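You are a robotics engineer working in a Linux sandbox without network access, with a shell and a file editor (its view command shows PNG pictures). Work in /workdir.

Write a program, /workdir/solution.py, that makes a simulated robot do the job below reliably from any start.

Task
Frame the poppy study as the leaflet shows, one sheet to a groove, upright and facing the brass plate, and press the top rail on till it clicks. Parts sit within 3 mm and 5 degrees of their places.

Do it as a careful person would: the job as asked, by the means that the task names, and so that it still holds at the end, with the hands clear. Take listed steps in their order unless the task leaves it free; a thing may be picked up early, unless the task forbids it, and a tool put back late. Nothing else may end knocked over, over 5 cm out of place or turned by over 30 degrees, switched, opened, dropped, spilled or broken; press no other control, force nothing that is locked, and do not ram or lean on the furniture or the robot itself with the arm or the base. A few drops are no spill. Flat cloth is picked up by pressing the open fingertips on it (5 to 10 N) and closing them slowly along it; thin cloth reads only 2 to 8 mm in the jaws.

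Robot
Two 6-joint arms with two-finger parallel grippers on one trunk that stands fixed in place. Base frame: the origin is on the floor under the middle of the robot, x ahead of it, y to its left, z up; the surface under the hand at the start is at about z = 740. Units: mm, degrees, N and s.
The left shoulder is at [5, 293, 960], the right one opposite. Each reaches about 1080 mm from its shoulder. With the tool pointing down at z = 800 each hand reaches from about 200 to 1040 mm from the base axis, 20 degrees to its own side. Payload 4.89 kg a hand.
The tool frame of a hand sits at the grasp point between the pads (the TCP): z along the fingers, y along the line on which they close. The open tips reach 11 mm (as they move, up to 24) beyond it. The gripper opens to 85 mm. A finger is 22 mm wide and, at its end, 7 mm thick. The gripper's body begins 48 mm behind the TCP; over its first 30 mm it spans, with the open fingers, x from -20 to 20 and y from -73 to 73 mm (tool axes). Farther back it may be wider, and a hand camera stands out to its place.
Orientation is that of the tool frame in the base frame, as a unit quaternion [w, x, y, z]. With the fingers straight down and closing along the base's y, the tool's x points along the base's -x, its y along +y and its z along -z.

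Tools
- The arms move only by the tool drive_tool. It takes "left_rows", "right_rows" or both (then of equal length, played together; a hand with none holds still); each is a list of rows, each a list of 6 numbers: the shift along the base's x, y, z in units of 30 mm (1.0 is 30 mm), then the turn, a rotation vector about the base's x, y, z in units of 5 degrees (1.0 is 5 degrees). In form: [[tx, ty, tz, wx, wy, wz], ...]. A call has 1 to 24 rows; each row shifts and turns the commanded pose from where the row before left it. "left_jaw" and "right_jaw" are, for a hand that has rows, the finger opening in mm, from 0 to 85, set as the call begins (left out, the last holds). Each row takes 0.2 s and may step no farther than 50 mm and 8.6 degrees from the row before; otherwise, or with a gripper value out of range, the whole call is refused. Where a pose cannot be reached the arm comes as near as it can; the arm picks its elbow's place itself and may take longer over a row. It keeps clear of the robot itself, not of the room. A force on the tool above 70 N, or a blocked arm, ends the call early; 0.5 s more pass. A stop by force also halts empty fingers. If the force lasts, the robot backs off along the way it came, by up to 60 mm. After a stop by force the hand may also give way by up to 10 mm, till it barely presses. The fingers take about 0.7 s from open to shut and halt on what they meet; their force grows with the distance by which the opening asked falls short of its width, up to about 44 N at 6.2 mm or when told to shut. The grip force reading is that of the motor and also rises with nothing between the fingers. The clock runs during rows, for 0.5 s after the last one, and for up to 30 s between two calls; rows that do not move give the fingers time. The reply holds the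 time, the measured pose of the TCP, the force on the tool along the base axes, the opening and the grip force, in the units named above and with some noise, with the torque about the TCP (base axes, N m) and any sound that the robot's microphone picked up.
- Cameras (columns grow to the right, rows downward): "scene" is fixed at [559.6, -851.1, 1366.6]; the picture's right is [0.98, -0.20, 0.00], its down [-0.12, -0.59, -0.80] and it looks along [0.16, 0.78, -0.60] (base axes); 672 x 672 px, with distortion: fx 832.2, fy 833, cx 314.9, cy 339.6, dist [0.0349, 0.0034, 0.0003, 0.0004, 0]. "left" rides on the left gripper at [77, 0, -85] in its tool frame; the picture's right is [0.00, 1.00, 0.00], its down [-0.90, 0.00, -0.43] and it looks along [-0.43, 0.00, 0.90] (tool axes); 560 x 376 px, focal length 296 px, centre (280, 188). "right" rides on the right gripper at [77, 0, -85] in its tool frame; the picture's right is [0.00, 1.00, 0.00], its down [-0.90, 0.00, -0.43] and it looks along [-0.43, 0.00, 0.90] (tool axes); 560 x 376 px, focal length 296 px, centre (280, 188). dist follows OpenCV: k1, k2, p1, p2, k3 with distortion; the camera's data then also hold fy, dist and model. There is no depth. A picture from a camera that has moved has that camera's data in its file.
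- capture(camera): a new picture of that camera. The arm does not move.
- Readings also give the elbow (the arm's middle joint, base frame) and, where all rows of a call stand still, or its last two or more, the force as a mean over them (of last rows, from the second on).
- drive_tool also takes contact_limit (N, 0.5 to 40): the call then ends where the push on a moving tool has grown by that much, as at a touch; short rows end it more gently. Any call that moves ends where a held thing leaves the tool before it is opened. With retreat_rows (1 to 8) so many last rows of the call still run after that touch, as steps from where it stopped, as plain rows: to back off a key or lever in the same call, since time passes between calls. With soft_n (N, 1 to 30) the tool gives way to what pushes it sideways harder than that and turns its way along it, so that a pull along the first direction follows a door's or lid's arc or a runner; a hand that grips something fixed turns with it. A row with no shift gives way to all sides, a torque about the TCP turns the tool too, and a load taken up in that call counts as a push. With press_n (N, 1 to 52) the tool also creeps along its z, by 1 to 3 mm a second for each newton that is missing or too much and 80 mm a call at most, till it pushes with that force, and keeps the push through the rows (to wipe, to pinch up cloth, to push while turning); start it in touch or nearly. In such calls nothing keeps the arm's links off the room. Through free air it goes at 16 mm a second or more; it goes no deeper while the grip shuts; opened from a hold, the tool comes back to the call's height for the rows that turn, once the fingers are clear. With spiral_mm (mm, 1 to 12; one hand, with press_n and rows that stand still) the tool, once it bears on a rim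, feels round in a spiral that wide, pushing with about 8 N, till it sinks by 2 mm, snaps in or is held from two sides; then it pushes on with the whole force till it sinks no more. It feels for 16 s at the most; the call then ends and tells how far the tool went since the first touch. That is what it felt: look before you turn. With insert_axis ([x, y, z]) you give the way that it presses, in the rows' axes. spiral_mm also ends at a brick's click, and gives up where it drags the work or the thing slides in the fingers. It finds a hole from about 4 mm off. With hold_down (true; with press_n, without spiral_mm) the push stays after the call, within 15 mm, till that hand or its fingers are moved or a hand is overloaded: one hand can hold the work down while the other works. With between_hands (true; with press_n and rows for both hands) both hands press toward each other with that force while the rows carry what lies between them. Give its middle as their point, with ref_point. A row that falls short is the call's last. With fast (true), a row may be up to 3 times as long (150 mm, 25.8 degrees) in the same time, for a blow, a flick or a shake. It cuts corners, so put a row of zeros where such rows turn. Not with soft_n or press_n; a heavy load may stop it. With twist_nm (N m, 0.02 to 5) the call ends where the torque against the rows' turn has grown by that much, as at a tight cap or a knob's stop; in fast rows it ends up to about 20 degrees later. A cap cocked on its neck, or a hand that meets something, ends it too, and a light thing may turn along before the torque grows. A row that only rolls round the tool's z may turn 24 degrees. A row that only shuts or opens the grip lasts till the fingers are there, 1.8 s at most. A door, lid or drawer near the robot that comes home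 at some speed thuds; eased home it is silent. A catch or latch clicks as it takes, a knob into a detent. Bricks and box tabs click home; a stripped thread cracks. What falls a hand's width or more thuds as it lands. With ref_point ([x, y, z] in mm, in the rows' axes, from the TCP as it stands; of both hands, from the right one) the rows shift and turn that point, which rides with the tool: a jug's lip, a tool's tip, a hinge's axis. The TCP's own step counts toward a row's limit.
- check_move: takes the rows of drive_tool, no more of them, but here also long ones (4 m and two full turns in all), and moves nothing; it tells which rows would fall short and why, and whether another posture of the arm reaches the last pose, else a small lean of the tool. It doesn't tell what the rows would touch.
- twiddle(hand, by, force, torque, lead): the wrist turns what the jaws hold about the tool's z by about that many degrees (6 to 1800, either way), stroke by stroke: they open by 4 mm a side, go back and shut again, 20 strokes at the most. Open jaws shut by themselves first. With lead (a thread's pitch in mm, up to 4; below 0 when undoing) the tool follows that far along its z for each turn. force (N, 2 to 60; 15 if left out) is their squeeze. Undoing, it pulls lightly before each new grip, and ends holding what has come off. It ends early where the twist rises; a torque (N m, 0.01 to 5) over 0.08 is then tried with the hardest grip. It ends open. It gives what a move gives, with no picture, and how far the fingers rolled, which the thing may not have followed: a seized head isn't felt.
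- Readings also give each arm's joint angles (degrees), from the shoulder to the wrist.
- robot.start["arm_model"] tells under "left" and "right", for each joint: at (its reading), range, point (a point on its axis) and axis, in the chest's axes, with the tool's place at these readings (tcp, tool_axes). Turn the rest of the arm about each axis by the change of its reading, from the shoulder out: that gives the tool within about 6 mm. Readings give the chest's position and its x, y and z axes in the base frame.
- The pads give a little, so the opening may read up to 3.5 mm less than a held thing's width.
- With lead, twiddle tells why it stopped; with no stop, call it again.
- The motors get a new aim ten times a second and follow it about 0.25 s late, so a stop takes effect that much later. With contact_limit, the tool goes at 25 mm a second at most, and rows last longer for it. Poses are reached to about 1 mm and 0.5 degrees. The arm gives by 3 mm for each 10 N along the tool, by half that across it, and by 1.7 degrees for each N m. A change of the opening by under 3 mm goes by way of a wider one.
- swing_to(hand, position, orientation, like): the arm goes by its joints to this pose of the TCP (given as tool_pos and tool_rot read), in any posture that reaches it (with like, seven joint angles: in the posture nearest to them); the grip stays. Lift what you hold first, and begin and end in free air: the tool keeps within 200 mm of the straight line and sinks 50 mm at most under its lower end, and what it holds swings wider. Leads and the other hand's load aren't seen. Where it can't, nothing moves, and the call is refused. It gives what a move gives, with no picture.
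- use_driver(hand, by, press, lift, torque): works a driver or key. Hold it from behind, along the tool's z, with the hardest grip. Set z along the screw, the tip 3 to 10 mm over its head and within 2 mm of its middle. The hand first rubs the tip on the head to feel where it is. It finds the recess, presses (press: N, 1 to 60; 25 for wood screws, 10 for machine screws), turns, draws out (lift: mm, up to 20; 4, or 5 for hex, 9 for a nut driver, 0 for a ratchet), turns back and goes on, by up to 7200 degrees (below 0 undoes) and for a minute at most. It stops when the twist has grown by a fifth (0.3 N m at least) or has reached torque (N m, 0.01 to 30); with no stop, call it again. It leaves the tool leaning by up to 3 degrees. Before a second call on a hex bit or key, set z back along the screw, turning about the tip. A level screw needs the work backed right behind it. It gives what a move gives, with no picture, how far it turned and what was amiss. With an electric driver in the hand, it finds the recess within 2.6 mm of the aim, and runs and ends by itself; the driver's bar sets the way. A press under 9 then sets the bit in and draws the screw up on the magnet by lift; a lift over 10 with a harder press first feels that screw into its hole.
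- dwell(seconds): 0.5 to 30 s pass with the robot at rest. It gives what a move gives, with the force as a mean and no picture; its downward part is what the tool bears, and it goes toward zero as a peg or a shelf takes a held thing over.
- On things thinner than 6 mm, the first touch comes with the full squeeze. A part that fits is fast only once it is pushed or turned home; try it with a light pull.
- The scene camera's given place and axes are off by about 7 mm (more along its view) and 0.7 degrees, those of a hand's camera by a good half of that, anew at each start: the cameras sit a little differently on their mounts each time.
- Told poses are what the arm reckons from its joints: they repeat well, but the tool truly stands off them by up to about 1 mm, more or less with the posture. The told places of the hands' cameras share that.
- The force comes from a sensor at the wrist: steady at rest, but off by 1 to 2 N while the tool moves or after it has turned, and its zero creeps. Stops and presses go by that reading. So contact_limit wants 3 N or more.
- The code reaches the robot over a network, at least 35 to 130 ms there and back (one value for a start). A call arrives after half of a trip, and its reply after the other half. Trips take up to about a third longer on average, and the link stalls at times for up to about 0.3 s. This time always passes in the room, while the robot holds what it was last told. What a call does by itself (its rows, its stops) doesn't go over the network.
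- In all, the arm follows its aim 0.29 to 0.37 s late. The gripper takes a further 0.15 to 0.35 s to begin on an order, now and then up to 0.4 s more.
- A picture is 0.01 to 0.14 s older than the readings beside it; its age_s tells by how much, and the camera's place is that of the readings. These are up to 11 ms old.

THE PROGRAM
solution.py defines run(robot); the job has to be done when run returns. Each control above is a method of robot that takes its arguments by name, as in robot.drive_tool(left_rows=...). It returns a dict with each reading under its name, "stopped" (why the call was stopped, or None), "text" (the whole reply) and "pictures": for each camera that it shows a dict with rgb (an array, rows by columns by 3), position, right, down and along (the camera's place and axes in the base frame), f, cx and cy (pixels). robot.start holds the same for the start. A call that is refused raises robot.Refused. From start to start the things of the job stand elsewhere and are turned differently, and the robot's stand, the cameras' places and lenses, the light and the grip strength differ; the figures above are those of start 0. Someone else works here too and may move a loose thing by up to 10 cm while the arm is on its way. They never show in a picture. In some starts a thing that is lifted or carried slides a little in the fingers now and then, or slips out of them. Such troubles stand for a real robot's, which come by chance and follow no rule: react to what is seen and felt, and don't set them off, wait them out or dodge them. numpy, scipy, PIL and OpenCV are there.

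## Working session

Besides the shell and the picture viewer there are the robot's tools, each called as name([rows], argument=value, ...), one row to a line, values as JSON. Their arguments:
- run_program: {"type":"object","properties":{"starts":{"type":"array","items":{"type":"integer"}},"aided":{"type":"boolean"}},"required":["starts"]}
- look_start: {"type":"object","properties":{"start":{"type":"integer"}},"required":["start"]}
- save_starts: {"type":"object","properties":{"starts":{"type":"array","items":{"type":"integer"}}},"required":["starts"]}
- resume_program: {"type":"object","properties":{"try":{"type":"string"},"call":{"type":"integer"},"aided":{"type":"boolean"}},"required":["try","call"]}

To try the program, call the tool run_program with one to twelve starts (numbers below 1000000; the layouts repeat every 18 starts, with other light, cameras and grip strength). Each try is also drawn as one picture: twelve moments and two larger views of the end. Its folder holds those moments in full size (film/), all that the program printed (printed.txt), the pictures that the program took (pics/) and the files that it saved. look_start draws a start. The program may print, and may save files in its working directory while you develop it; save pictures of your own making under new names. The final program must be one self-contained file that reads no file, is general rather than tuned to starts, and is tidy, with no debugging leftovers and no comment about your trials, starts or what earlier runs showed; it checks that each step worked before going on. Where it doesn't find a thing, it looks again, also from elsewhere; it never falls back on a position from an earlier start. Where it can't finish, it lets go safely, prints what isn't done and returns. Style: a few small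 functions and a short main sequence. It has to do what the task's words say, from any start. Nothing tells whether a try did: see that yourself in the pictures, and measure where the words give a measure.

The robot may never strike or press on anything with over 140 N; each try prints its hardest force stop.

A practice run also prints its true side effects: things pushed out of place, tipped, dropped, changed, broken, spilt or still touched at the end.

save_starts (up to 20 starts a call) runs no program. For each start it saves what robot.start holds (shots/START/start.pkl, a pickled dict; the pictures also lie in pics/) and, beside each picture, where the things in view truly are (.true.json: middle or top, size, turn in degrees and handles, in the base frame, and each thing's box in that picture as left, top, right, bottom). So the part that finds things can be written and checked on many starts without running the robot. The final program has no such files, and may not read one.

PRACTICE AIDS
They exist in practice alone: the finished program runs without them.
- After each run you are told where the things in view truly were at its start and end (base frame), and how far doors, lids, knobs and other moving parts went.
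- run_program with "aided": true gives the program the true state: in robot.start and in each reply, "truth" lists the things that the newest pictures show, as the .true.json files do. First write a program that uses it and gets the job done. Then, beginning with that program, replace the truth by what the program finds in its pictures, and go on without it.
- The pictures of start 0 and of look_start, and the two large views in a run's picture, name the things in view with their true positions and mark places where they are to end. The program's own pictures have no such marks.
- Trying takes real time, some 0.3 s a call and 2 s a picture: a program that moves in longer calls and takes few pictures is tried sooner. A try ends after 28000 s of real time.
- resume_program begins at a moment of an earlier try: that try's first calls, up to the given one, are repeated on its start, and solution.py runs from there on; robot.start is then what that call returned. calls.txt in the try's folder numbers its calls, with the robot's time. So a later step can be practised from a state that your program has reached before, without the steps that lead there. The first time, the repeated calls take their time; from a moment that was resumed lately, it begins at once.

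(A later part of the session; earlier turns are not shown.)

```bash
cd /workdir && cat dev/mk.sh && cat -n dev/vision.py
```

```text
#!/bin/bash
cd /workdir
cat dev/vision.py dev/task.py > dev/sol.py
if [ "$1" = clean ]; then cp dev/sol.py solution.py; else
(cat dev/sol.py; echo; echo "TRACE='$(cat dev/trace.txt)'.split()"; echo "HOOK=dict($1)"; cat dev/tail.py) > solution.py; fi
python3 -c "import ast;ast.parse(open('solution.py').read())"; wc -l dev/sol.py
     1	"""Frame the poppy study: four sheets go into their grooves, then the top rail is pressed on.
     2	
     3	The right hand works; the left hand's camera watches what it holds. Things are found by fitting
     4	box models to the edges in the hand cameras' pictures. Lengths are in mm, angles in degrees.
     5	A thing's own axes: x along it, y toward its back, z up from its foot.
     6	"""
     7	from itertools import product
     8	
     9	import cv2
    10	import numpy as np
    11	from scipy.optimize import linear_sum_assignment
    12	from scipy.spatial.transform import Rotation
    13	
    14	TABLE_Z, BOARD_Z = 740.0, 748.0
    15	STANDS = [(x, y) for y in (-45, 65) for x in (-205, 205)]
    16	SHEET_HEIGHT, RAIL_HEIGHT = 110.0, 19.0
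    17	SHEET_MIDDLE = np.array([0, 0, SHEET_HEIGHT / 2])
    18	POST_TOP, GROOVE_FLOOR, PEG_TOP = 138.0, 27.0, 148.0
    19	GROOVES = (13.5, 4.5, -4.5, -13.5)
    20	# Faces against the board's wood (brightness, red, blue): backing, the study's sky and back, mount.
    21	FACES = [(-0.42, -0.1, 0.28), (0.0, -0.25, 0.45), (-0.2, 0.03, 0.05), (0.03, -0.08, 0.15)]
    22	
    23	CAMERA_AT, SIGHT = np.array([77.0, 0.0, -85.0]), 15.0
    24	WORK_AREA, SEARCH_RADIUS = (665, -260), 350.0
    25	VANTAGES = [(-65, 0), (65, 0), (-15, -190), (-15, 190), (155, 0), (-125, 0)]
    26	PARK = {"left": (450, 300, 1100), "right": (520, -500, 1100)}
    27	CLEAR_Z, CARRY_Z = 990.0, 1035.0
    28	GRIP_DEPTH, TRIES, STILL = 28.0, 8, [0.0] * 6
    29	SLIDING_GAP, SCOOP_SLOPES, BESIDE_ARM = 40.0, (30, 35, 40), -710.0
    30	CAMERA_BOX = np.array([(50, -25, -120), (105, 25, -55)])
    31	HALF_TURN = np.diag([-1.0, -1.0, 1.0, 1.0])
    32	EITHER_WAY = [np.eye(4), HALF_TURN]
    33	
    34	# Shares of a thing's edges that a picture must bear out.
    35	SURE, GOOD, FAIR = 0.75, 0.6, 0.35
    36	# How far a pose may be off: three shifts and three turns, in the thing's own axes.
    37	FIXED = (0.01,) * 6
    38	LEVEL, ON_BOARD = (10, 10, 3, 0.01, 0.01, 3), (10, 10, 0.1, 0.01, 0.01, 3)
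    39	NEARLY = (1, 1, 0.1, 0.01, 0.01, 0.2)
    40	MOUNT, NEARLY_MOUNT = (5, 5, 5, 1, 1, 1), (1, 1, 1, 0.2, 0.2, 0.2)
    41	IN_STAND = (10, 0.5, 0.5, 3, 0.3, 0.5)
    42	SHEET_IN_HAND, RAIL_IN_HAND = (8, 0.3, 8, 0.2, 3, 0.2), (8, 0.5, 8, 1.5, 3, 0.2)
    43	LYING, FALLEN, ACROSS = (10, 10, 4, 8, 3, 3), (10, 5, 10, 8, 3, 4), (0.01, 10, 0.01, 0.01, 0.01, 3)
    44	
    45	
    46	class Failure(Exception):
    47	    """A step could not be done."""
    48	
    49	
    50	class Missed(Exception):
    51	    """The part has left the fingers, or is not where they expected it."""
    52	
    53	
    54	# ---------------------------------------------------------------- poses and shapes
    55	
    56	def pose(shift=(0, 0, 0), turn=(0, 0, 0)):
    57	    matrix = np.eye(4)
    58	    matrix[:3, :3] = Rotation.from_rotvec(turn, degrees=True).as_matrix()
    59	    matrix[:3, 3] = shift
    60	    return matrix
    61	
    62	
    63	def twist(matrix):
    64	    """The six numbers that pose() makes this matrix from."""
    65	    return np.r_[matrix[:3, 3], Rotation.from_matrix(matrix[:3, :3]).as_rotvec(degrees=True)]
    66	
    67	
    68	def inverse(matrix):
    69	    return np.linalg.inv(matrix)
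    70	
    71	
    72	def carry(matrix, points):
    73	    return np.asarray(points, float) @ matrix[:3, :3].T + matrix[:3, 3]
    74	
    75	
    76	def yaw_of(matrix):
    77	    return np.degrees(np.arctan2(-matrix[0, 1], matrix[1, 1]))
    78	
    79	
    80	def about(point, turn):
    81	    """A turn about this point."""
    82	    return pose(point, turn) @ pose(np.negative(point))
    83	
    84	
    85	def grid(*axes):
    86	    return np.array(list(product(*axes)), float)
    87	
    88	
    89	def box(x, y, z):
    90	    """Lower and upper corner of a box; a single number is a half-width."""
    91	    return np.array([sorted(s) if np.ndim(s) else (-s, s) for s in (x, y, z)], float).T
    92	
    93	
    94	def inside(points, boxes, margin=0.0):
    95	    points = points[:, None]
    96	    return ((points > boxes[:, 0] - margin) & (points < boxes[:, 1] + margin)).all(2).any(1)
    97	
    98	
    99	def bounds(matrix, boxes):
   100	    """The upright boxes that enclose these boxes after a move."""
   101	    middle = carry(matrix, np.mean(boxes, 1))
   102	    half = np.ptp(boxes, axis=1) / 2 @ np.abs(matrix[:3, :3]).T
   103	    return np.stack([middle - half, middle + half], 1)
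   104	
   105	
   106	def is_clear(place, boxes, things, margin=1.5):
   107	    """Whether these boxes, at this pose, keep off the table and these things."""
   108	    def meet(ones, others):
   109	        ones, others = ones[:, None], np.asarray(others)
   110	        return ((ones[..., 0, :] < others[:, 1] + margin) & (ones[..., 1, :] > others[:, 0] - margin)).all(2)
   111	
   112	    moves = [inverse(thing.pose) @ place for thing in things]
   113	    return bounds(place, boxes)[:, 0, 2].min() > TABLE_Z + margin and not any(
   114	        (meet(bounds(move, boxes), thing.boxes) & meet(bounds(inverse(move), thing.boxes), boxes).T).any()
   115	        for move, thing in zip(moves, things))
   116	
   117	
   118	def edge_samples(boxes, spacing):
   119	    """Points and directions along the edges of the solid that the boxes make up."""
   120	    points, directions = [], []
   121	    for (low, high), axis in product(boxes, range(3)):
   122	        count = max(1, round((high - low)[axis] / spacing))
   123	        places = [(low[k], high[k]) for k in range(3)]
   124	        places[axis] = np.linspace(low[axis], high[axis], 2 * count + 1)[1::2]
   125	        samples = grid(*places)
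   126	        around = grid(*[(0,) if k == axis else (-0.1, 0.1) for k in range(3)])
   127	        on_edge = sum(inside(samples + step, boxes) for step in around) % 2 == 1
   128	        points.append(samples[on_edge])
   129	        directions.append(np.tile(np.eye(3)[axis], (on_edge.sum(), 1)))
   130	    return np.vstack(points), np.vstack(directions)
   131	
   132	
   133	class Thing:
   134	    """A rigid thing made of boxes, with the pose at which it was last seen."""
   135	
   136	    def __init__(self, name, boxes, spacing=4.0, skip=None, clear=False):
   137	        self.name, self.boxes, self.clear = name, np.array(boxes), clear
   138	        points, directions = edge_samples(self.boxes, spacing)
   139	        keep = ~inside(points, np.array(skip)) if skip else np.ones(len(points), bool)
   140	        self.points, self.directions = points[keep], directions[keep]
   141	        self.width = np.ptp(self.boxes[0, :, 1])
   142	        self.pose = self.stand = None
   143	
   144	
   145	def make_board():
   146	    cheeks = [box((x - 50, x + 50), (y + 2.5 * s, y + 14.5 * s), (0, 18))
   147	              for x, y in STANDS for s in (-1, 1)]
   148	    slots = [box((x - 51, x + 51), (y - 3, y + 3), (-1, 19)) for x, y in STANDS]
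   149	    return Thing("framing board", [box(300, 130, (-8, 0))] + cheeks, 7.0, slots)
   150	
   151	
   152	def make_frame():
   153	    posts = [box((69 * s, 98 * s), 22, (14, POST_TOP)) for s in (-1, 1)]
   154	    base, sill, plate = box(105, 50, (0, 14)), box(69, 22, (14, 32)), box(35, (-44, -28), (14, 14.6))
   155	    return Thing("box frame", [base, sill, plate] + posts, skip=[box(80, 21.5, (15, 150))])
   156	
   157	
   158	def make_sheet(name, thickness, clear=False):
   159	    return Thing(name, [box(75, thickness / 2, (0, SHEET_HEIGHT))], 3.0, clear=clear)
   160	
   161	
   162	def make_rail():
   163	    return Thing("top rail", [box(98, 22, (0, RAIL_HEIGHT))], 3.0)
   164	
   165	
   166	def make_table_edge():
   167	    return Thing("table's edge", [box(500, (0, 100), (-20, 0))], 8.0,
   168	                 [box(510, (1, 101), 21), box(510, 1, (-21, -1))])
   169	
   170	
   171	def tip_reach(gap):
   172	    """How far the fingertips stand beyond the TCP at this opening."""
   173	    return 24 - 13 * (gap / 85) ** 2.5
   174	
   175	
   176	def gripper_boxes(gap):
   177	    """Fingertips, links and body of a gripper, in tool axes."""
   178	    half, tip = gap / 2, tip_reach(gap)
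   179	    fingers = [box(11, (s * half, s * (half + 8)), (tip - 20, tip)) for s in (-1, 1)]
   180	    knuckles = [box(13, (s * half, s * (half + 22)), (tip - 48, tip - 20)) for s in (-1, 1)]
   181	    links = [box(20, (s * half, s * (half + 45)), (-48, tip - 48)) for s in (-1, 1)]
   182	    return np.array(fingers + knuckles + links + [box(38, 73, (-200, -48))])
   183	
   184	
   185	# ---------------------------------------------------------------- seeing
   186	
   187	class Camera:
   188	    """A hand's camera; pose is how it truly sits against its told place."""
   189	
   190	    def __init__(self):
   191	        self.pose = np.eye(4)
   192	
   193	
   194	class View:
   195	    """One picture, with the grippers that may hide things in it."""
   196	
   197	    def __init__(self, picture, camera, grippers):
   198	        self.image = cv2.GaussianBlur(picture["rgb"].astype(np.float32), (0, 0), 0.6)
   199	        self.told = pose(picture["position"])
   200	        axes = np.array([picture["right"], picture["down"], picture["along"]]).T
   201	        self.told[:3, :3] = Rotation.from_matrix(axes).as_matrix()
   202	        self.f, self.centre = picture["f"], np.array([picture["cx"], picture["cy"]]) - 0.5
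   203	        self.camera, self.grippers = camera, grippers
   204	
   205	    @property
   206	    def pose(self):
   207	        return self.told @ self.camera.pose
   208	
   209	    def pixels(self, points):
   210	        local = carry(inverse(self.pose), points)
   211	        return local[:, :2] / np.maximum(local[:, 2:], 1) * self.f + self.centre
   212	
   213	    def colours(self, pixels):
   214	        """Colours at a 2-d array of pixels."""
   215	        return cv2.remap(self.image, pixels.astype(np.float32), None, cv2.INTER_LINEAR,
   216	                         borderMode=cv2.BORDER_REPLICATE)
   217	
   218	    def shows(self, points, things=()):
   219	        """Which points lie in the picture, hidden neither by a gripper nor by these things."""
   220	        pixels = self.pixels(points)
   221	        seen = ((pixels > 3) & (pixels < np.array(self.image.shape[1::-1]) - 4)).all(1)
   222	        solids = [(t.pose, t.boxes + [[0.05], [-0.05]]) for t in things if not t.clear]
   223	        solids += [(tool, boxes + [[-2], [2]]) for tool, boxes in self.grippers]
   224	        for place, boxes in solids:
   225	            local = inverse(place)
   226	            eye = carry(local, self.pose[:3, 3])
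   227	            rays = carry(local, points[seen]) - eye + 1e-9
   228	            cuts = (boxes[:, :, None] - eye) / rays
   229	            enter, leave = cuts.min(1).max(2), cuts.max(1).min(2)
   230	            seen[seen] = ~((enter < leave) & (enter > 0) & (enter < 1)).any(0)
   231	        return seen
   232	
   233	
   234	def match_edges(view, thing, scene, reach):
   235	    """Pair the thing's visible edge points with edges in the picture, up to reach pixels off.
   236	
   237	    Gives the points, their edges' normals, where along these the picture's edges lie, and how
   238	    clear each is (0 to 1).
   239	    """
   240	    world = carry(thing.pose, thing.points)
   241	    pixels = view.pixels(world)
   242	    along = view.pixels(world + thing.directions @ thing.pose[:3, :3].T) - pixels
   243	    length = np.linalg.norm(along, axis=1)
   244	    use = view.shows(world, scene) & (length > 0.15)
   245	    if use.sum() < 10:
   246	        return None
   247	    pixels, along = pixels[use], along[use] / length[use, None]
   248	    normals = along[:, ::-1] * (1, -1)
   249	    offsets = np.arange(-reach - 5, reach + 5.1, 0.5)
   250	    line = pixels[:, None] + offsets[:, None] * normals[:, None]
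   251	    profile = sum(view.colours(line + s * along[:, None]) for s in (-1.5, 0, 1.5)) / 3
   252	    slope = np.linalg.norm(np.gradient(profile, 0.5, axis=1), axis=2)
   253	    before, after = np.roll(slope, 1, 1), np.roll(slope, -1, 1)
   254	    peaks = (slope >= before) & (slope > after)
   255	    peaks[:, [0, -1]] = False
   256	    clarity = peaks * slope ** 2 / (slope ** 2 + 8.0 ** 2)
   257	    rows = np.arange(len(pixels))
   258	
   259	    near = cv2.GaussianBlur(clarity, (9, 1), 1.2 + reach / 10)
   260	    shifts = grid(*[np.arange(-reach, reach + 0.1, 0.5 if reach < 6 else 1)] * 2)
   261	    shifts = shifts[np.linalg.norm(shifts, axis=1) <= reach]
   262	    columns = np.rint((shifts @ normals.T - offsets[0]) * 2).astype(int)
   263	    votes = near[rows, columns].sum(1) * (1 - 0.1 * (shifts ** 2).sum(1) / (reach ** 2 + 1))
   264	    expected = normals @ shifts[votes.argmax()]
   265	
   266	    spread = 1.0 + reach / 10
   267	    liked = clarity * np.exp(-0.5 * ((offsets - expected[:, None]) / spread) ** 2)
   268	    best = rows, liked.argmax(1)
   269	    bend = np.minimum(before[best] + after[best] - 2 * slope[best], -1e-6)
   270	    found = offsets[best[1]] + np.clip(0.25 * (before[best] - after[best]) / bend, -0.25, 0.25)
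   271	    weight = clarity[best] * (np.abs(found - expected) < 2.5 * spread)
   272	    return thing.points[use], normals, (pixels * normals).sum(1) + found, weight
   273	
   274	
   275	def edge_errors(view, thing, points, normals, targets):
   276	    """Pixel errors of matched points, and how they change with the thing's and the camera's pose."""
   277	    to_camera = inverse(view.pose) @ thing.pose
   278	    seen = carry(to_camera, points)
   279	    flat = seen[:, :2] / seen[:, 2:]
   280	    errors = ((flat * view.f + view.centre) * normals).sum(1) - targets
   281	    push = np.c_[normals, -(flat * normals).sum(1)] * view.f / seen[:, 2:]
   282	    own = push @ to_camera[:3, :3]
   283	    return errors, {thing: np.c_[own, np.radians(np.cross(points, own))],
   284	                    view.camera: -np.c_[push, np.radians(np.cross(seen, push))]}
   285	
   286	
   287	def fit(views, scene, doubts, reach=12):
   288	    """Move things and cameras till the models' edges lie on those in the pictures.
   289	
   290	    doubts gives, for each thing or camera that may move, how far off its pose may be (3 shifts,
   291	    3 turns). The scene's things may hide each other.
   292	    """
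   293	    slots = {item: slice(6 * k, 6 * k + 6) for k, item in enumerate(doubts)}
   294	    first = {item: item.pose for item in doubts}
   295	    stiffness = 1 / np.concatenate(list(doubts.values())) ** 2
   296	    for radius in (reach, reach // 2, reach // 4, 0, 0):
   297	        pairs = [(view, thing, match_edges(view, thing, scene, radius))
   298	                 for view in views for thing in doubts if isinstance(thing, Thing)]
   299	        pairs = [pair for pair in pairs if pair[2]]
   300	        for tolerance in (radius + 1, radius / 3 + 0.7, 0.7, 0.5):
   301	            system = np.diag(stiffness)
   302	            pull = stiffness * np.concatenate([twist(inverse(first[i]) @ i.pose) for i in doubts])
   303	            for view, thing, (points, normals, targets, weight) in pairs:
   304	                errors, parts = edge_errors(view, thing, points, normals, targets)
   305	                slopes = np.zeros((len(errors), len(pull)))
   306	                for item in parts.keys() & slots.keys():
   307	                    slopes[:, slots[item]] = parts[item]
   308	                weighted = slopes.T * weight / (1 + (errors / tolerance) ** 2) / 2
   309	                system += weighted @ slopes
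   310	                pull += weighted @ errors
   311	            step = -np.linalg.solve(system, pull)
   312	            for item, slot in slots.items():
   313	                item.pose = item.pose @ pose(step[slot][:3], step[slot][3:])
   314	
   315	
   316	def support(views, thing, scene):
   317	    """The share of the thing's visible edges that the pictures bear out."""
   318	    borne, visible = 0, 0
   319	    for view in views:
   320	        if matched := match_edges(view, thing, scene, 0):
   321	            errors, _ = edge_errors(view, thing, *matched[:3])
   322	            borne += np.sum((np.abs(errors) < 1.0) & (matched[3] > 0.3))
   323	            visible += len(errors)
   324	    return borne / max(visible, len(thing.points) / 5)
   325	
   326	
   327	def calibrate(view, scene, things):
   328	    """Find how the view's camera sits, from things whose places are known."""
   329	    tried = []
   330	    for turn in grid((-1.3, 0, 1.3), (-1.3, 0, 1.3), (0,)):
   331	        view.camera.pose = pose(turn=turn)
   332	        fit([view], scene, {**dict.fromkeys(things, FIXED), view.camera: MOUNT}, 6)
   333	        tried.append((sum(support([view], thing, scene) for thing in things), view.camera.pose))
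   334	    view.camera.pose = max(tried, key=lambda result: result[0])[1]
   335	
   336	
   337	def colour_of(views, thing, points, scene):
   338	    """The median colour at these points of a thing."""
   339	    world = carry(thing.pose, points)
   340	    found = np.vstack([view.colours(view.pixels(world)[None])[0][view.shows(world, scene)]
   341	                       for view in views])
   342	    if len(found) < len(points) / 3:
   343	        raise Failure(f"the {thing.name} is hidden")
   344	    return np.median(found, 0) + 1
   345	
   346	
   347	def plan_view(views, scene, points, redness):
   348	    """At a level grid of points: whether it is redder than this (-1 to 1), and its edges.
   349	
   350	    An edge is a complex number whose angle is twice that of the edge's normal.
   351	    """
   352	    red, edges, looks = 0, 0, 0
   353	    flat, shape = points.reshape(-1, 3), points.shape[:2]
   354	    for view in views:
   355	        rgb = np.log(view.colours(view.pixels(flat).reshape(*shape, 2)) + 5)
   356	        dy, dx = np.gradient(rgb, axis=(0, 1))
   357	        seen = view.shows(flat, scene).reshape(shape)
   358	        red += seen * np.clip((rgb[..., 0] - rgb[..., 1] - redness) / 0.07, -1, 1)
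   359	        edges += seen * ((dx + 1j * dy) ** 2).sum(2) / ((dx ** 2 + dy ** 2).sum(2) + 0.003)
   360	        looks += seen
   361	    red, edges = red / np.maximum(looks, 1), edges / np.maximum(looks, 1)
   362	    for thing in scene:
   363	        taken = inside(carry(inverse(thing.pose), flat), thing.boxes, 5).reshape(shape)
   364	        red[taken], edges[taken] = -1, 0
   365	    return red, edges
   366	
   367	
   368	def search(views, scene, middle, size, height, redness, count=6):
   369	    """Likely poses of a level rectangle near the middle: by its outline and, if it is red, its colour."""
   370	    def contrast(image, plus, minus):
   371	        kernel = plus / plus.sum() - minus / minus.sum()
   372	        return cv2.filter2D(image, -1, kernel, borderType=cv2.BORDER_CONSTANT)
   373	
   374	    cell = 3.0
   375	    xs, ys = np.arange(400, 1050, cell), np.arange(-950, 450, cell)
   376	    points = np.stack(np.broadcast_arrays(xs, ys[:, None], BOARD_Z + height), 2)
   377	    red, edges = plan_view(views, scene, points, redness or 0)
   378	    span = np.arange(-(n := int(np.hypot(*size) / 2 / cell) + 5), n + 1) * cell
   379	    yaws, scores = np.arange(-180, 0, 2), []
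   380	    for turn in np.exp(-1j * np.radians(yaws)):
   381	        local = (span + 1j * span[:, None]) * turn
   382	        end, side = np.abs(local.real) - size[0] / 2, np.abs(local.imag) - size[1] / 2
   383	        beyond = np.maximum(end, side)
   384	        outline = np.abs(beyond) < 4
   385	        scores.append(contrast((edges * turn ** 2).real, outline & (end > side), outline & (side > end)))
   386	        if redness is not None:
   387	            scores[-1] += contrast(red, beyond < 0, (beyond > 0) & (beyond < 12))
   388	    best, best_yaw = np.max(scores, 0), yaws[np.argmax(scores, 0)]
   389	    best[np.linalg.norm(points[..., :2] - middle, axis=2) > SEARCH_RADIUS] = -9
   390	    guesses = []
   391	    for _ in range(count):
   392	        row, column = np.unravel_index(best.argmax(), best.shape)
   393	        guesses.append(pose(points[row, column] - (0, 0, height), (0, 0, best_yaw[row, column])))
   394	        cv2.circle(best, (int(column), int(row)), 8, -9, -1)
   395	    return guesses
   396	
   397	
   398	def best_fit(views, scene, thing, guesses, doubt, possible=lambda place: True):
   399	    """Fit the thing from each guess and keep the possible pose that the pictures bear out best."""
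   400	    tried = [(0.0, thing.pose)]
   401	    for guess in guesses:
   402	        thing.pose = guess
   403	        solids = list({*scene, thing})
   404	        fit(views, solids, {thing: doubt})
   405	        if possible(thing.pose):
   406	            tried.append((support(views, thing, solids), thing.pose))
   407	    score, thing.pose = max(tried, key=lambda result: result[0])
   408	    return score
```

```bash
cd /workdir && cat -n dev/task.py | sed -n 1,420p
```

```text
     1	
     2	
     3	# ---------------------------------------------------------------- hands
     4	
     5	def downward(position, heading=0.0, pitch=0.0):
     6	    """A tool pose with the fingers pointing down, then pitched back toward the camera's side."""
     7	    return pose(position, (0, 0, heading)) @ pose(turn=(0, 180 + pitch, 0))
     8	
     9	
    10	def aimed(target, distance, heading=0.0, tilt=SIGHT):
    11	    """The tool pose whose camera looks at the target, tilted that far from straight down."""
    12	    tool = downward((0, 0, 0), heading, SIGHT - tilt)
    13	    sight = np.array([-np.sin(np.radians(SIGHT)), 0, np.cos(np.radians(SIGHT))])
    14	    return pose(target - carry(tool, CAMERA_AT + distance * sight)) @ tool
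    15	
    16	
    17	def raised(place, by):
    18	    return pose((0, 0, by)) @ place
    19	
    20	
    21	def at_height(place, z):
    22	    return raised(place, z - place[2, 3])
    23	
    24	
    25	def heading_and_lean(tool):
    26	    """The tool's turn about the vertical, then its lean from straight down as a rotation vector."""
    27	    turn = tool @ inverse(downward((0, 0, 0)))
    28	    heading = np.degrees(np.arctan2(turn[1, 0] - turn[0, 1], turn[0, 0] + turn[1, 1]))
    29	    return np.r_[heading, twist(pose(turn=(0, 0, -heading)) @ turn)[3:]]
    30	
    31	
    32	def rows_between(start, end, step, swing=8.0):
    33	    """Rows for a straight move whose heading never passes through the wrist's dead side."""
    34	    first, last = heading_and_lean(start), heading_and_lean(end)
    35	    shift = end[:3, 3] - start[:3, 3]
    36	    count = int(max(np.linalg.norm(shift) / step, np.linalg.norm(last - first) / swing)) + 1
    37	    turns = [pose(turn=(0, 0, angles[0])) @ pose(turn=angles[1:])
    38	             for angles in np.linspace(first, last, count + 1)]
    39	    return [[*shift / count / 30, *twist(after @ inverse(before))[3:] / 5]
    40	            for before, after in zip(turns, turns[1:])]
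    41	
    42	
    43	class Hand:
    44	    """One arm with its gripper and camera, and the part that it holds."""
    45	
    46	    def __init__(self, robot, side, readings):
    47	        self.robot, self.side, self.readings = robot, side, readings
    48	        self.camera = Camera()
    49	        self.part, self.hold, self.taken_from, self.heard = None, None, None, ""
    50	
    51	    @property
    52	    def pose(self):
    53	        tool = pose(self.readings[f"{self.side}_tool_pos"])
    54	        tool[:3, :3] = Rotation.from_quat(np.roll(self.readings[f"{self.side}_tool_rot"], -1)).as_matrix()
    55	        return tool
    56	
    57	    @property
    58	    def gap(self):
    59	        return self.readings[f"{self.side}_finger_gap"]
    60	
    61	    def drive(self, rows, jaw=None, **limits):
    62	        """Play the rows; tell whether they ran to their end."""
    63	        if jaw is not None:
    64	            limits[f"{self.side}_jaw"] = jaw
    65	        for first in range(0, len(rows), 24):
    66	            reply = self.robot.drive_tool(**{f"{self.side}_rows": rows[first:first + 24]}, **limits)
    67	            self.readings.update(reply)
    68	            self.heard += "".join(line for line in reply["text"].splitlines() if "heard" in line)
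    69	            if self.part:
    70	                self.part.pose = self.pose @ self.hold
    71	                if self.gap < self.part.width / 2:
    72	                    self.part = None
    73	                    raise Missed
    74	            if reply["stopped"]:
    75	                return False
    76	        return True
    77	
    78	    def reach(self, target, step=5.0, force=5.0):
    79	        """Move gently; tell whether the hand got there without touching anything."""
    80	        return self.drive(rows_between(self.pose, target, step), contact_limit=force)
    81	
    82	    def move(self, target, step=40.0, jaw=None):
    83	        """Move through free air."""
    84	        for _ in range(2):
    85	            if not self.drive(rows_between(self.pose, target, step) + [STILL], jaw):
    86	                break
    87	            if np.linalg.norm(twist(inverse(target) @ self.pose) * (1, 1, 1, 2, 2, 2)) < 6:
    88	                return
    89	        raise Failure(f"the {self.side} hand cannot get to {target[:3, 3].round()}")
    90	
    91	    def travel(self, target, jaw=None):
    92	        """Go over the top of everything on the board."""
    93	        height = CARRY_Z if self.part else CLEAR_Z
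    94	        if self.pose[2, 3] < height - 8:
    95	            self.move(at_height(self.pose, height))
    96	        if target[2, 3] < height - 8:
    97	            self.move(at_height(target, height), jaw=jaw)
    98	        self.move(target, jaw=jaw)
    99	
   100	    def park(self):
   101	        if np.linalg.norm(self.pose[:3, 3] - PARK[self.side]) > 10:
   102	            self.travel(downward(PARK[self.side]))
   103	
   104	    def can_visit(self, *targets):
   105	        """Whether the arm reaches these poses, one after the other."""
   106	        rows = [row for start, end in zip((self.pose, *targets), targets)
   107	                for row in rows_between(start, end, 400, 60)]
   108	        return "short" not in self.robot.check_move(**{f"{self.side}_rows": rows})["text"]
   109	
   110	    def grasp(self, part):
   111	        self.drive([STILL] * 5, jaw=0)
   112	        if abs(self.gap - part.width) > 2 + part.width / 10:
   113	            raise Missed
   114	        self.part, self.hold, self.taken_from = part, inverse(self.pose) @ part.pose, part.pose
   115	
   116	    def release(self):
   117	        self.part = None
   118	        self.drive([STILL] * 4, jaw=min(self.gap + 18, 62))
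   119	
   120	    def withdraw(self):
   121	        """Put a part that is still held back where it came from, and rise."""
   122	        if self.part:
   123	            place = self.taken_from @ inverse(self.hold)
   124	            self.travel(raised(place, 35))
   125	            self.reach(place)
   126	            self.release()
   127	        self.move(at_height(self.pose, CARRY_Z))
   128	
   129	
   130	# ---------------------------------------------------------------- finding things
   131	
   132	class Bench:
   133	    """The two hands and what is known of the things before them."""
   134	
   135	    def __init__(self, robot):
   136	        self.robot, readings = robot, dict(robot.start)
   137	        self.hand, self.watcher = Hand(robot, "right", readings), Hand(robot, "left", readings)
   138	        self.board, self.frame, self.rail = make_board(), make_frame(), make_rail()
   139	        self.sheets = [make_sheet("backing board", 4), make_sheet("poppy study", 4),
   140	                       make_sheet("window mount", 3), make_sheet("glass pane", 3, clear=True)]
   141	
   142	    def scene(self, *but):
   143	        """The things whose places are known."""
   144	        things = [self.board, self.frame, self.rail, *self.sheets]
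   145	        return [thing for thing in things if thing.pose is not None and thing not in but]
   146	
   147	    def look(self, hand, tool=None, jaw=None):
   148	        if tool is not None:
   149	            hand.travel(tool, jaw)
   150	        picture = self.robot.capture(camera=hand.side)["pictures"][hand.side]
   151	        return View(picture, hand.camera,
   152	                    [(h.pose, gripper_boxes(h.gap)) for h in (self.hand, self.watcher)])
   153	
   154	
   155	def find_from_above(bench, thing, size, height, redness, doubt, lies):
   156	    """Search for a thing, from more and more places till it is found.
   157	
   158	    lies are the poses that it may have against the middle of its outline.
   159	    """
   160	    def possible(place):
   161	        return is_clear(raised(place, 8), thing.boxes, scene, -5)
   162	
   163	    bench.watcher.park()
   164	    hand, scene, views = bench.hand, bench.scene(thing, bench.hand.part), []
   165	    hiding = [other for other in scene if other is not bench.board]
   166	    middle = WORK_AREA if thing.pose is None else thing.pose[:2, 3]
   167	    last = [] if thing.pose is None else [pose((*middle, BOARD_Z), (0, 0, yaw_of(thing.pose)))]
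   168	    for x, y in np.clip(np.add(VANTAGES, middle), (540, -720), (760, -80)):
   169	        views = views[-1:] + [bench.look(hand, aimed((x, y, BOARD_Z), 470, tilt=8))]
   170	        if hand.part:
   171	            views[-1].grippers.append((hand.part.pose, hand.part.boxes))
   172	        if len(views) == 2:
   173	            places = search(views, hiding, middle, size, height, redness) + last
   174	            guesses = [place @ lie for place in places for lie in lies]
   175	            if best_fit(views, scene, thing, guesses, doubt, possible) > (GOOD if redness else SURE):
   176	                return views
   177	    thing.pose = None
   178	    raise Failure(f"the {thing.name} is not to be seen")
   179	
   180	
   181	def find_frame(bench):
   182	    """Find the frame; once its front is known, it is taken not to have been turned round."""
   183	    frame, before = bench.frame, bench.frame.pose
   184	    views = find_from_above(bench, frame, (210, 100), 14, 0.23, LEVEL, EITHER_WAY)
   185	    if before is not None and frame.pose[:3, 0] @ before[:3, 0] < 0:
   186	        frame.pose = frame.pose @ HALF_TURN
   187	    return views
   188	
   189	
   190	def find_brass_plate(frame, views):
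   191	    """Turn the frame's pose so that its front is the side with the bright yellow plate."""
   192	    plate = grid(np.linspace(-28, 28, 15), (-40, -36, -32), (14.6,))
   193	    front, back = (colour_of(views, frame, plate * (1, side, 1), [frame]) for side in (1, -1))
   194	    if back[1] ** 2 / back[0] > front[1] ** 2 / front[0]:
   195	        frame.pose = frame.pose @ HALF_TURN
   196	
   197	
   198	def survey(bench):
   199	    """Find board and frame, learn how the right camera sits, and tell the sheets apart."""
   200	    hand, board, frame = bench.hand, bench.board, bench.frame
   201	    for _ in range(3):
   202	        board.pose = frame.pose = None
   203	        views = find_from_above(bench, board, (600, 260), 0, -0.03, LEVEL, EITHER_WAY)
   204	        views += find_frame(bench)
   205	        front = (yaw_of(board.pose) + 180) % 180 - 90
   206	        fronts = [bench.look(hand, aimed(carry(board.pose, (x, 10, 60)), 340, front, 35))
   207	                  for x in (-150, 150)]
   208	        turned = [bench.look(hand, aimed(carry(frame.pose, (0, 0, 70)), 300, heading))
   209	                  for heading in (70, -70)]
   210	        for reach in (14, 4):
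   211	            fit(views[-2:] + fronts + turned, [board, frame],
   212	                {board: LEVEL, frame: LEVEL, hand.camera: MOUNT}, reach)
   213	        if min(support([view], frame, [board, frame]) for view in views[-2:] + turned) > GOOD:
   214	            find_brass_plate(frame, views[-2:] + turned)
   215	            return name_sheets(bench, fronts)
   216	    raise Failure("the pictures of the frame do not agree")
   217	
   218	
   219	def stand_guesses(stand):
   220	    return [stand @ pose((x, 0, 0), (lean, 0, 0)) for x in (0, -20, 20) for lean in (0, -4, 4)]
   221	
   222	
   223	def name_sheets(bench, views):
   224	    """Tell by the colour of its face which sheet is in which stand, and which way the study faces."""
   225	    probe, scene = make_sheet("sheet", 4), [bench.board, bench.frame]
   226	    band = grid(np.linspace(-60, 60, 25), (-2.5,), (98, 101, 104))
   227	    white = colour_of(views, bench.board, grid(np.linspace(-290, 290, 59), (-90, 10), (0.5,)), scene)
   228	    stands, costs = [bench.board.pose @ pose((x, y, 0)) for x, y in STANDS], []
   229	    for stand in stands:
   230	        best_fit(views, scene, probe, stand_guesses(stand), IN_STAND)
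   231	        red, green, blue = np.log(colour_of(views, probe, band, scene) / white)
   232	        looks = np.array([green / 3, red - green, blue - green])
   233	        costs.append([np.linalg.norm(looks - face) for face in FACES])
   234	    costs = np.array(costs)
   235	    table = np.c_[costs[:, 0], costs[:, 1:3].min(1), costs[:, 3], np.full(4, 0.2)]
   236	    for k, n in zip(*linear_sum_assignment(table)):
   237	        backward = n == 1 and costs[k, 2] < costs[k, 1]
   238	        bench.sheets[n].pose = stands[k] @ pose(turn=(0, 0, 180 * backward))
   239	        bench.sheets[n].stand = bench.sheets[n].pose
   240	
   241	
   242	# ---------------------------------------------------------------- setting a held part on its seat
   243	
   244	def watch_frame(bench):
   245	    """Bring the left camera to where it sees the frame most nearly from its front or back."""
   246	    headings = np.arange(-95, -24, 5)
   247	    facing = np.abs(np.sin(np.radians(headings - yaw_of(bench.frame.pose))))
   248	    tool = aimed(carry(bench.frame.pose, (0, 0, 130)), 330, headings[facing.argmax()], 55)
   249	    if np.linalg.norm(twist(inverse(tool) @ bench.watcher.pose)) > 10:
   250	        bench.watcher.travel(tool)
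   251	
   252	
   253	def measure(bench, part):
   254	    """Measure the frame and the held part together; tell whether the frame is still there."""
   255	    hand, watcher, frame, board = bench.hand, bench.watcher, bench.frame, bench.board
   256	    watch_frame(bench)
   257	    side, top = bench.look(watcher), bench.look(hand)
   258	    before, scene = frame.pose, bench.scene()
   259	    calibrate(side, scene, [board, frame])
   260	    fit([side, top], scene, {board: NEARLY, frame: ON_BOARD, watcher.camera: NEARLY_MOUNT}, 6)
   261	    if support([side], frame, scene) < GOOD:
   262	        frame.pose = before
   263	        return False
   264	    pad = carry(hand.pose, [(0, 0, tip_reach(hand.gap) - 3)])
   265	    doubt = RAIL_IN_HAND if part is bench.rail else SHEET_IN_HAND
   266	    guesses = [part.pose @ pose(slide) for slide in grid((0, -25, 25), (0,), (0, -8, -16))]
   267	    if best_fit([side], scene, part, guesses, doubt,
   268	                lambda place: inside(carry(inverse(place), pad), part.boxes, 2)[0]) < FAIR:
   269	        raise Failure(f"the {part.name} is not to be seen in the fingers")
   270	    fit([side, top], scene, {frame: NEARLY, part: doubt, watcher.camera: NEARLY_MOUNT}, 3)
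   271	    hand.hold = inverse(hand.pose) @ part.pose
   272	    return True
   273	
   274	
   275	def misfit(one, other):
   276	    """How far apart a part's lower corners are at these two poses."""
   277	    corners = grid((-75, 75), (0,), (0,))
   278	    return np.linalg.norm(carry(one, corners) - carry(other, corners), axis=1).max()
   279	
   280	
   281	def line_up(bench, part, seat, gate):
   282	    """Bring the held part right over its seat, with its foot at the gate's height over the frame's."""
   283	    hand, frame = bench.hand, bench.frame
   284	
   285	    def place(height):
   286	        return frame.pose @ at_height(seat, height)
   287	
   288	    for _ in range(3):
   289	        hand.travel(place(PEG_TOP + 30) @ inverse(hand.hold))
   290	        if not measure(bench, part):
   291	            find_frame(bench)
   292	            continue
   293	        hand.move(place(gate + 15) @ inverse(hand.hold), step=10)
   294	        if hand.reach(place(gate) @ inverse(hand.hold)) and measure(bench, part):
   295	            hand.move(place(gate) @ inverse(hand.hold))
   296	            return
   297	    raise Failure(f"the {part.name} cannot be lined up with the frame")
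   298	
   299	
   300	# ---------------------------------------------------------------- sliding a lying part
   301	
   302	def slide(bench, hand, part, spots, line, shift):
   303	    """Press the fingertips, set along the line, on a spot of the part and draw it along.
   304	
   305	    The rear fingertip is held a little lower, to catch an edge. Tells whether there was room.
   306	    """
   307	    (bench.watcher if hand is bench.hand else bench.hand).park()
   308	    along = np.degrees(np.arctan2(line[1], line[0])) % 180 - 90
   309	    lean = pose(turn=3 * np.cross(shift, (0, 0, 1)) / np.linalg.norm(shift))
   310	    solids, others = [*gripper_boxes(SLIDING_GAP), CAMERA_BOX], bench.scene(part, bench.board)
   311	    for spot, pitch, heading in product(spots, (0, 20, -25), (along, along - 180 * np.sign(along))):
   312	        tips = pose(carry(part.pose, spot)) @ lean @ downward((0, 0, 0), heading, pitch)
   313	        start = tips @ pose((0, 0, -tip_reach(SLIDING_GAP)))
   314	        end = pose(shift) @ start
   315	        if (all(is_clear(raised(tool, 8), solids, others) for tool in (start, end))
   316	                and hand.can_visit(at_height(start, CLEAR_Z), start, end, at_height(end, CLEAR_Z))):
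   317	            break
   318	    else:
   319	        return False
   320	    hand.travel(raised(start, 25), jaw=SLIDING_GAP)
   321	    if not hand.reach(raised(start, -25), force=3):
   322	        hand.drive([STILL] * 3, press_n=6)
   323	        hand.drive(rows_between(start, end, 4), press_n=6)
   324	        part.pose = pose(shift) @ part.pose
   325	    return True
   326	
   327	
   328	# ---------------------------------------------------------------- sheets
   329	
   330	def sheet_grip(*places):
   331	    """The grip on a sheet's top edge, whichever way round suits the wrist at these places."""
   332	    grip = downward((0, 0, SHEET_HEIGHT + tip_reach(0) - GRIP_DEPTH))
   333	    return min(grip, grip @ HALF_TURN, key=lambda g: max(abs(yaw_of(p @ g)) for p in places))
   334	
   335	
   336	def pick_from_stand(bench, sheet, seat):
   337	    """Take the sheet from its stand; tell whether it was there."""
   338	    hand, board = bench.hand, bench.board
   339	    bench.watcher.park()
   340	    grip = sheet_grip(sheet.stand, bench.frame.pose @ seat)
   341	    front = (yaw_of(sheet.stand) + 180) % 180 - 90
   342	    views = [bench.look(hand, aimed(carry(sheet.stand, (0, 0, 55)), 290, front, 35), jaw=38),
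   343	             bench.look(hand, raised(sheet.stand @ grip, 85))]
   344	    stand = inverse(board.pose) @ sheet.stand
   345	    fit(views, bench.scene(), {board: NEARLY}, 4)
   346	    sheet.stand = board.pose @ stand
   347	    found = best_fit(views, bench.scene(), sheet, stand_guesses(sheet.stand), IN_STAND) > GOOD
   348	    sheet.pose = sheet.stand @ pose((found * (inverse(sheet.stand) @ sheet.pose)[0, 3], 0, 0))
   349	    if found:
   350	        hand.move(raised(sheet.pose @ grip, GRIP_DEPTH + 8), step=20)
   351	        if not hand.reach(sheet.pose @ grip):
   352	            raise Missed
   353	        hand.grasp(sheet)
   354	    return found
   355	
   356	
   357	def find_fallen(bench, sheet):
   358	    """Find the sheet where it lies; its foot is the edge nearest to where the foot last was."""
   359	    before = sheet.pose
   360	    lies = [pose((0, 0, z), (90 + slope, 0, 0)) @ pose(-SHEET_MIDDLE)
   361	            for z, slope in ((-6, 0), (10, -14), (10, 14), (22, 0), (38, -19), (38, 19))]
   362	    find_from_above(bench, sheet, (150, SHEET_HEIGHT), 10, None, FALLEN, lies)
   363	    ways = [sheet.pose @ about(SHEET_MIDDLE, turn) for turn in np.vstack([np.zeros(3), 180 * np.eye(3)])]
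   364	    sheet.pose = min(ways, key=lambda way: misfit(way, before))
   365	
   366	
   367	def find_table_edge(bench, sheet):
   368	    """A pose on the table's front edge, with y pointing inward."""
   369	    edge, board = make_table_edge(), bench.board
   370	    views = [bench.look(bench.hand, aimed((x, np.clip(sheet.pose[1, 3], -700, 0), TABLE_Z), 400, tilt=8))
   371	             for x in (560, 600)]
   372	    guesses = [at_height(board.pose @ pose((0, -y, 0), (0, 0, yaw)), TABLE_Z)
   373	               for y in range(150, 260, 15) for yaw in (-4, 0, 4)]
   374	    if best_fit(views, bench.scene(), edge, guesses, ACROSS) < GOOD:
   375	        raise Failure("the table's edge is not to be seen")
   376	    return edge.pose
   377	
   378	
   379	def way_to_edge(bench, sheet, edge):
   380	    """The next shift of a lying sheet: out past the board's end, then forward till it overhangs."""
   381	    board, middle = bench.board.pose, carry(sheet.pose, SHEET_MIDDLE)
   382	    side = np.sign(carry(inverse(board), middle)[0])
   383	    room = (side * bounds(inverse(board) @ sheet.pose, sheet.boxes)[0, :, 0]).min() - 300
   384	    back = carry(inverse(edge), middle)[1]
   385	    if room < 4 and back > 60:
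   386	        return board[:3, 0] * side * (18 - room)
   387	    shift = edge[:3, 1] * (22 - back)
   388	    if middle[1] < board[1, 3]:
   389	        shift[1] = min(shift[1], BESIDE_ARM - middle[1])
   390	    return shift
   391	
   392	
   393	def sliding_spots(sheet, shift):
   394	    """Spots to slide a sheet by, best with one finger behind its trailing edge, and the fingers' line."""
   395	    way = max(np.vstack([np.eye(3), -np.eye(3)]), key=lambda axis: shift @ sheet.pose[:3, :3] @ axis)
   396	    behind = SLIDING_GAP / 2 - 4 - np.abs(way) @ np.ptp(sheet.boxes[0], axis=0) / 2
   397	    return [SHEET_MIDDLE + along * way + across * np.cross(way, (0, 1, 0))
   398	            for along in (behind, 0, 35) for across in (0, -25, 25)], sheet.pose[:3, :3] @ way
   399	
   400	
   401	def bring_to_edge(bench, sheet, edge):
   402	    """Slide the lying sheet, with either hand, till a part of it overhangs the table."""
   403	    for _ in range(2 * TRIES):
   404	        shift = way_to_edge(bench, sheet, edge)
   405	        if np.linalg.norm(shift) < 7:
   406	            return
   407	        if not any(slide(bench, hand, sheet, *sliding_spots(sheet, shift), shift * share)
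   408	                   for share in (1, 0.5) for hand in (bench.hand, bench.watcher)):
   409	            break
   410	        find_fallen(bench, sheet)
   411	    raise Failure(f"the fallen {sheet.name} cannot be slid to the table's edge")
   412	
   413	
   414	def leaning(place, angle):
   415	    """A lying sheet's pose when its top edge has been raised by this angle about its foot."""
   416	    return place @ pose(turn=(-angle * np.sign(place[2, 1]), 0, 0))
   417	
   418	
   419	def scoop(bench, sheet, grip):
   420	    """Raise the overhanging top edge on the lower finger, then grip it."""
```

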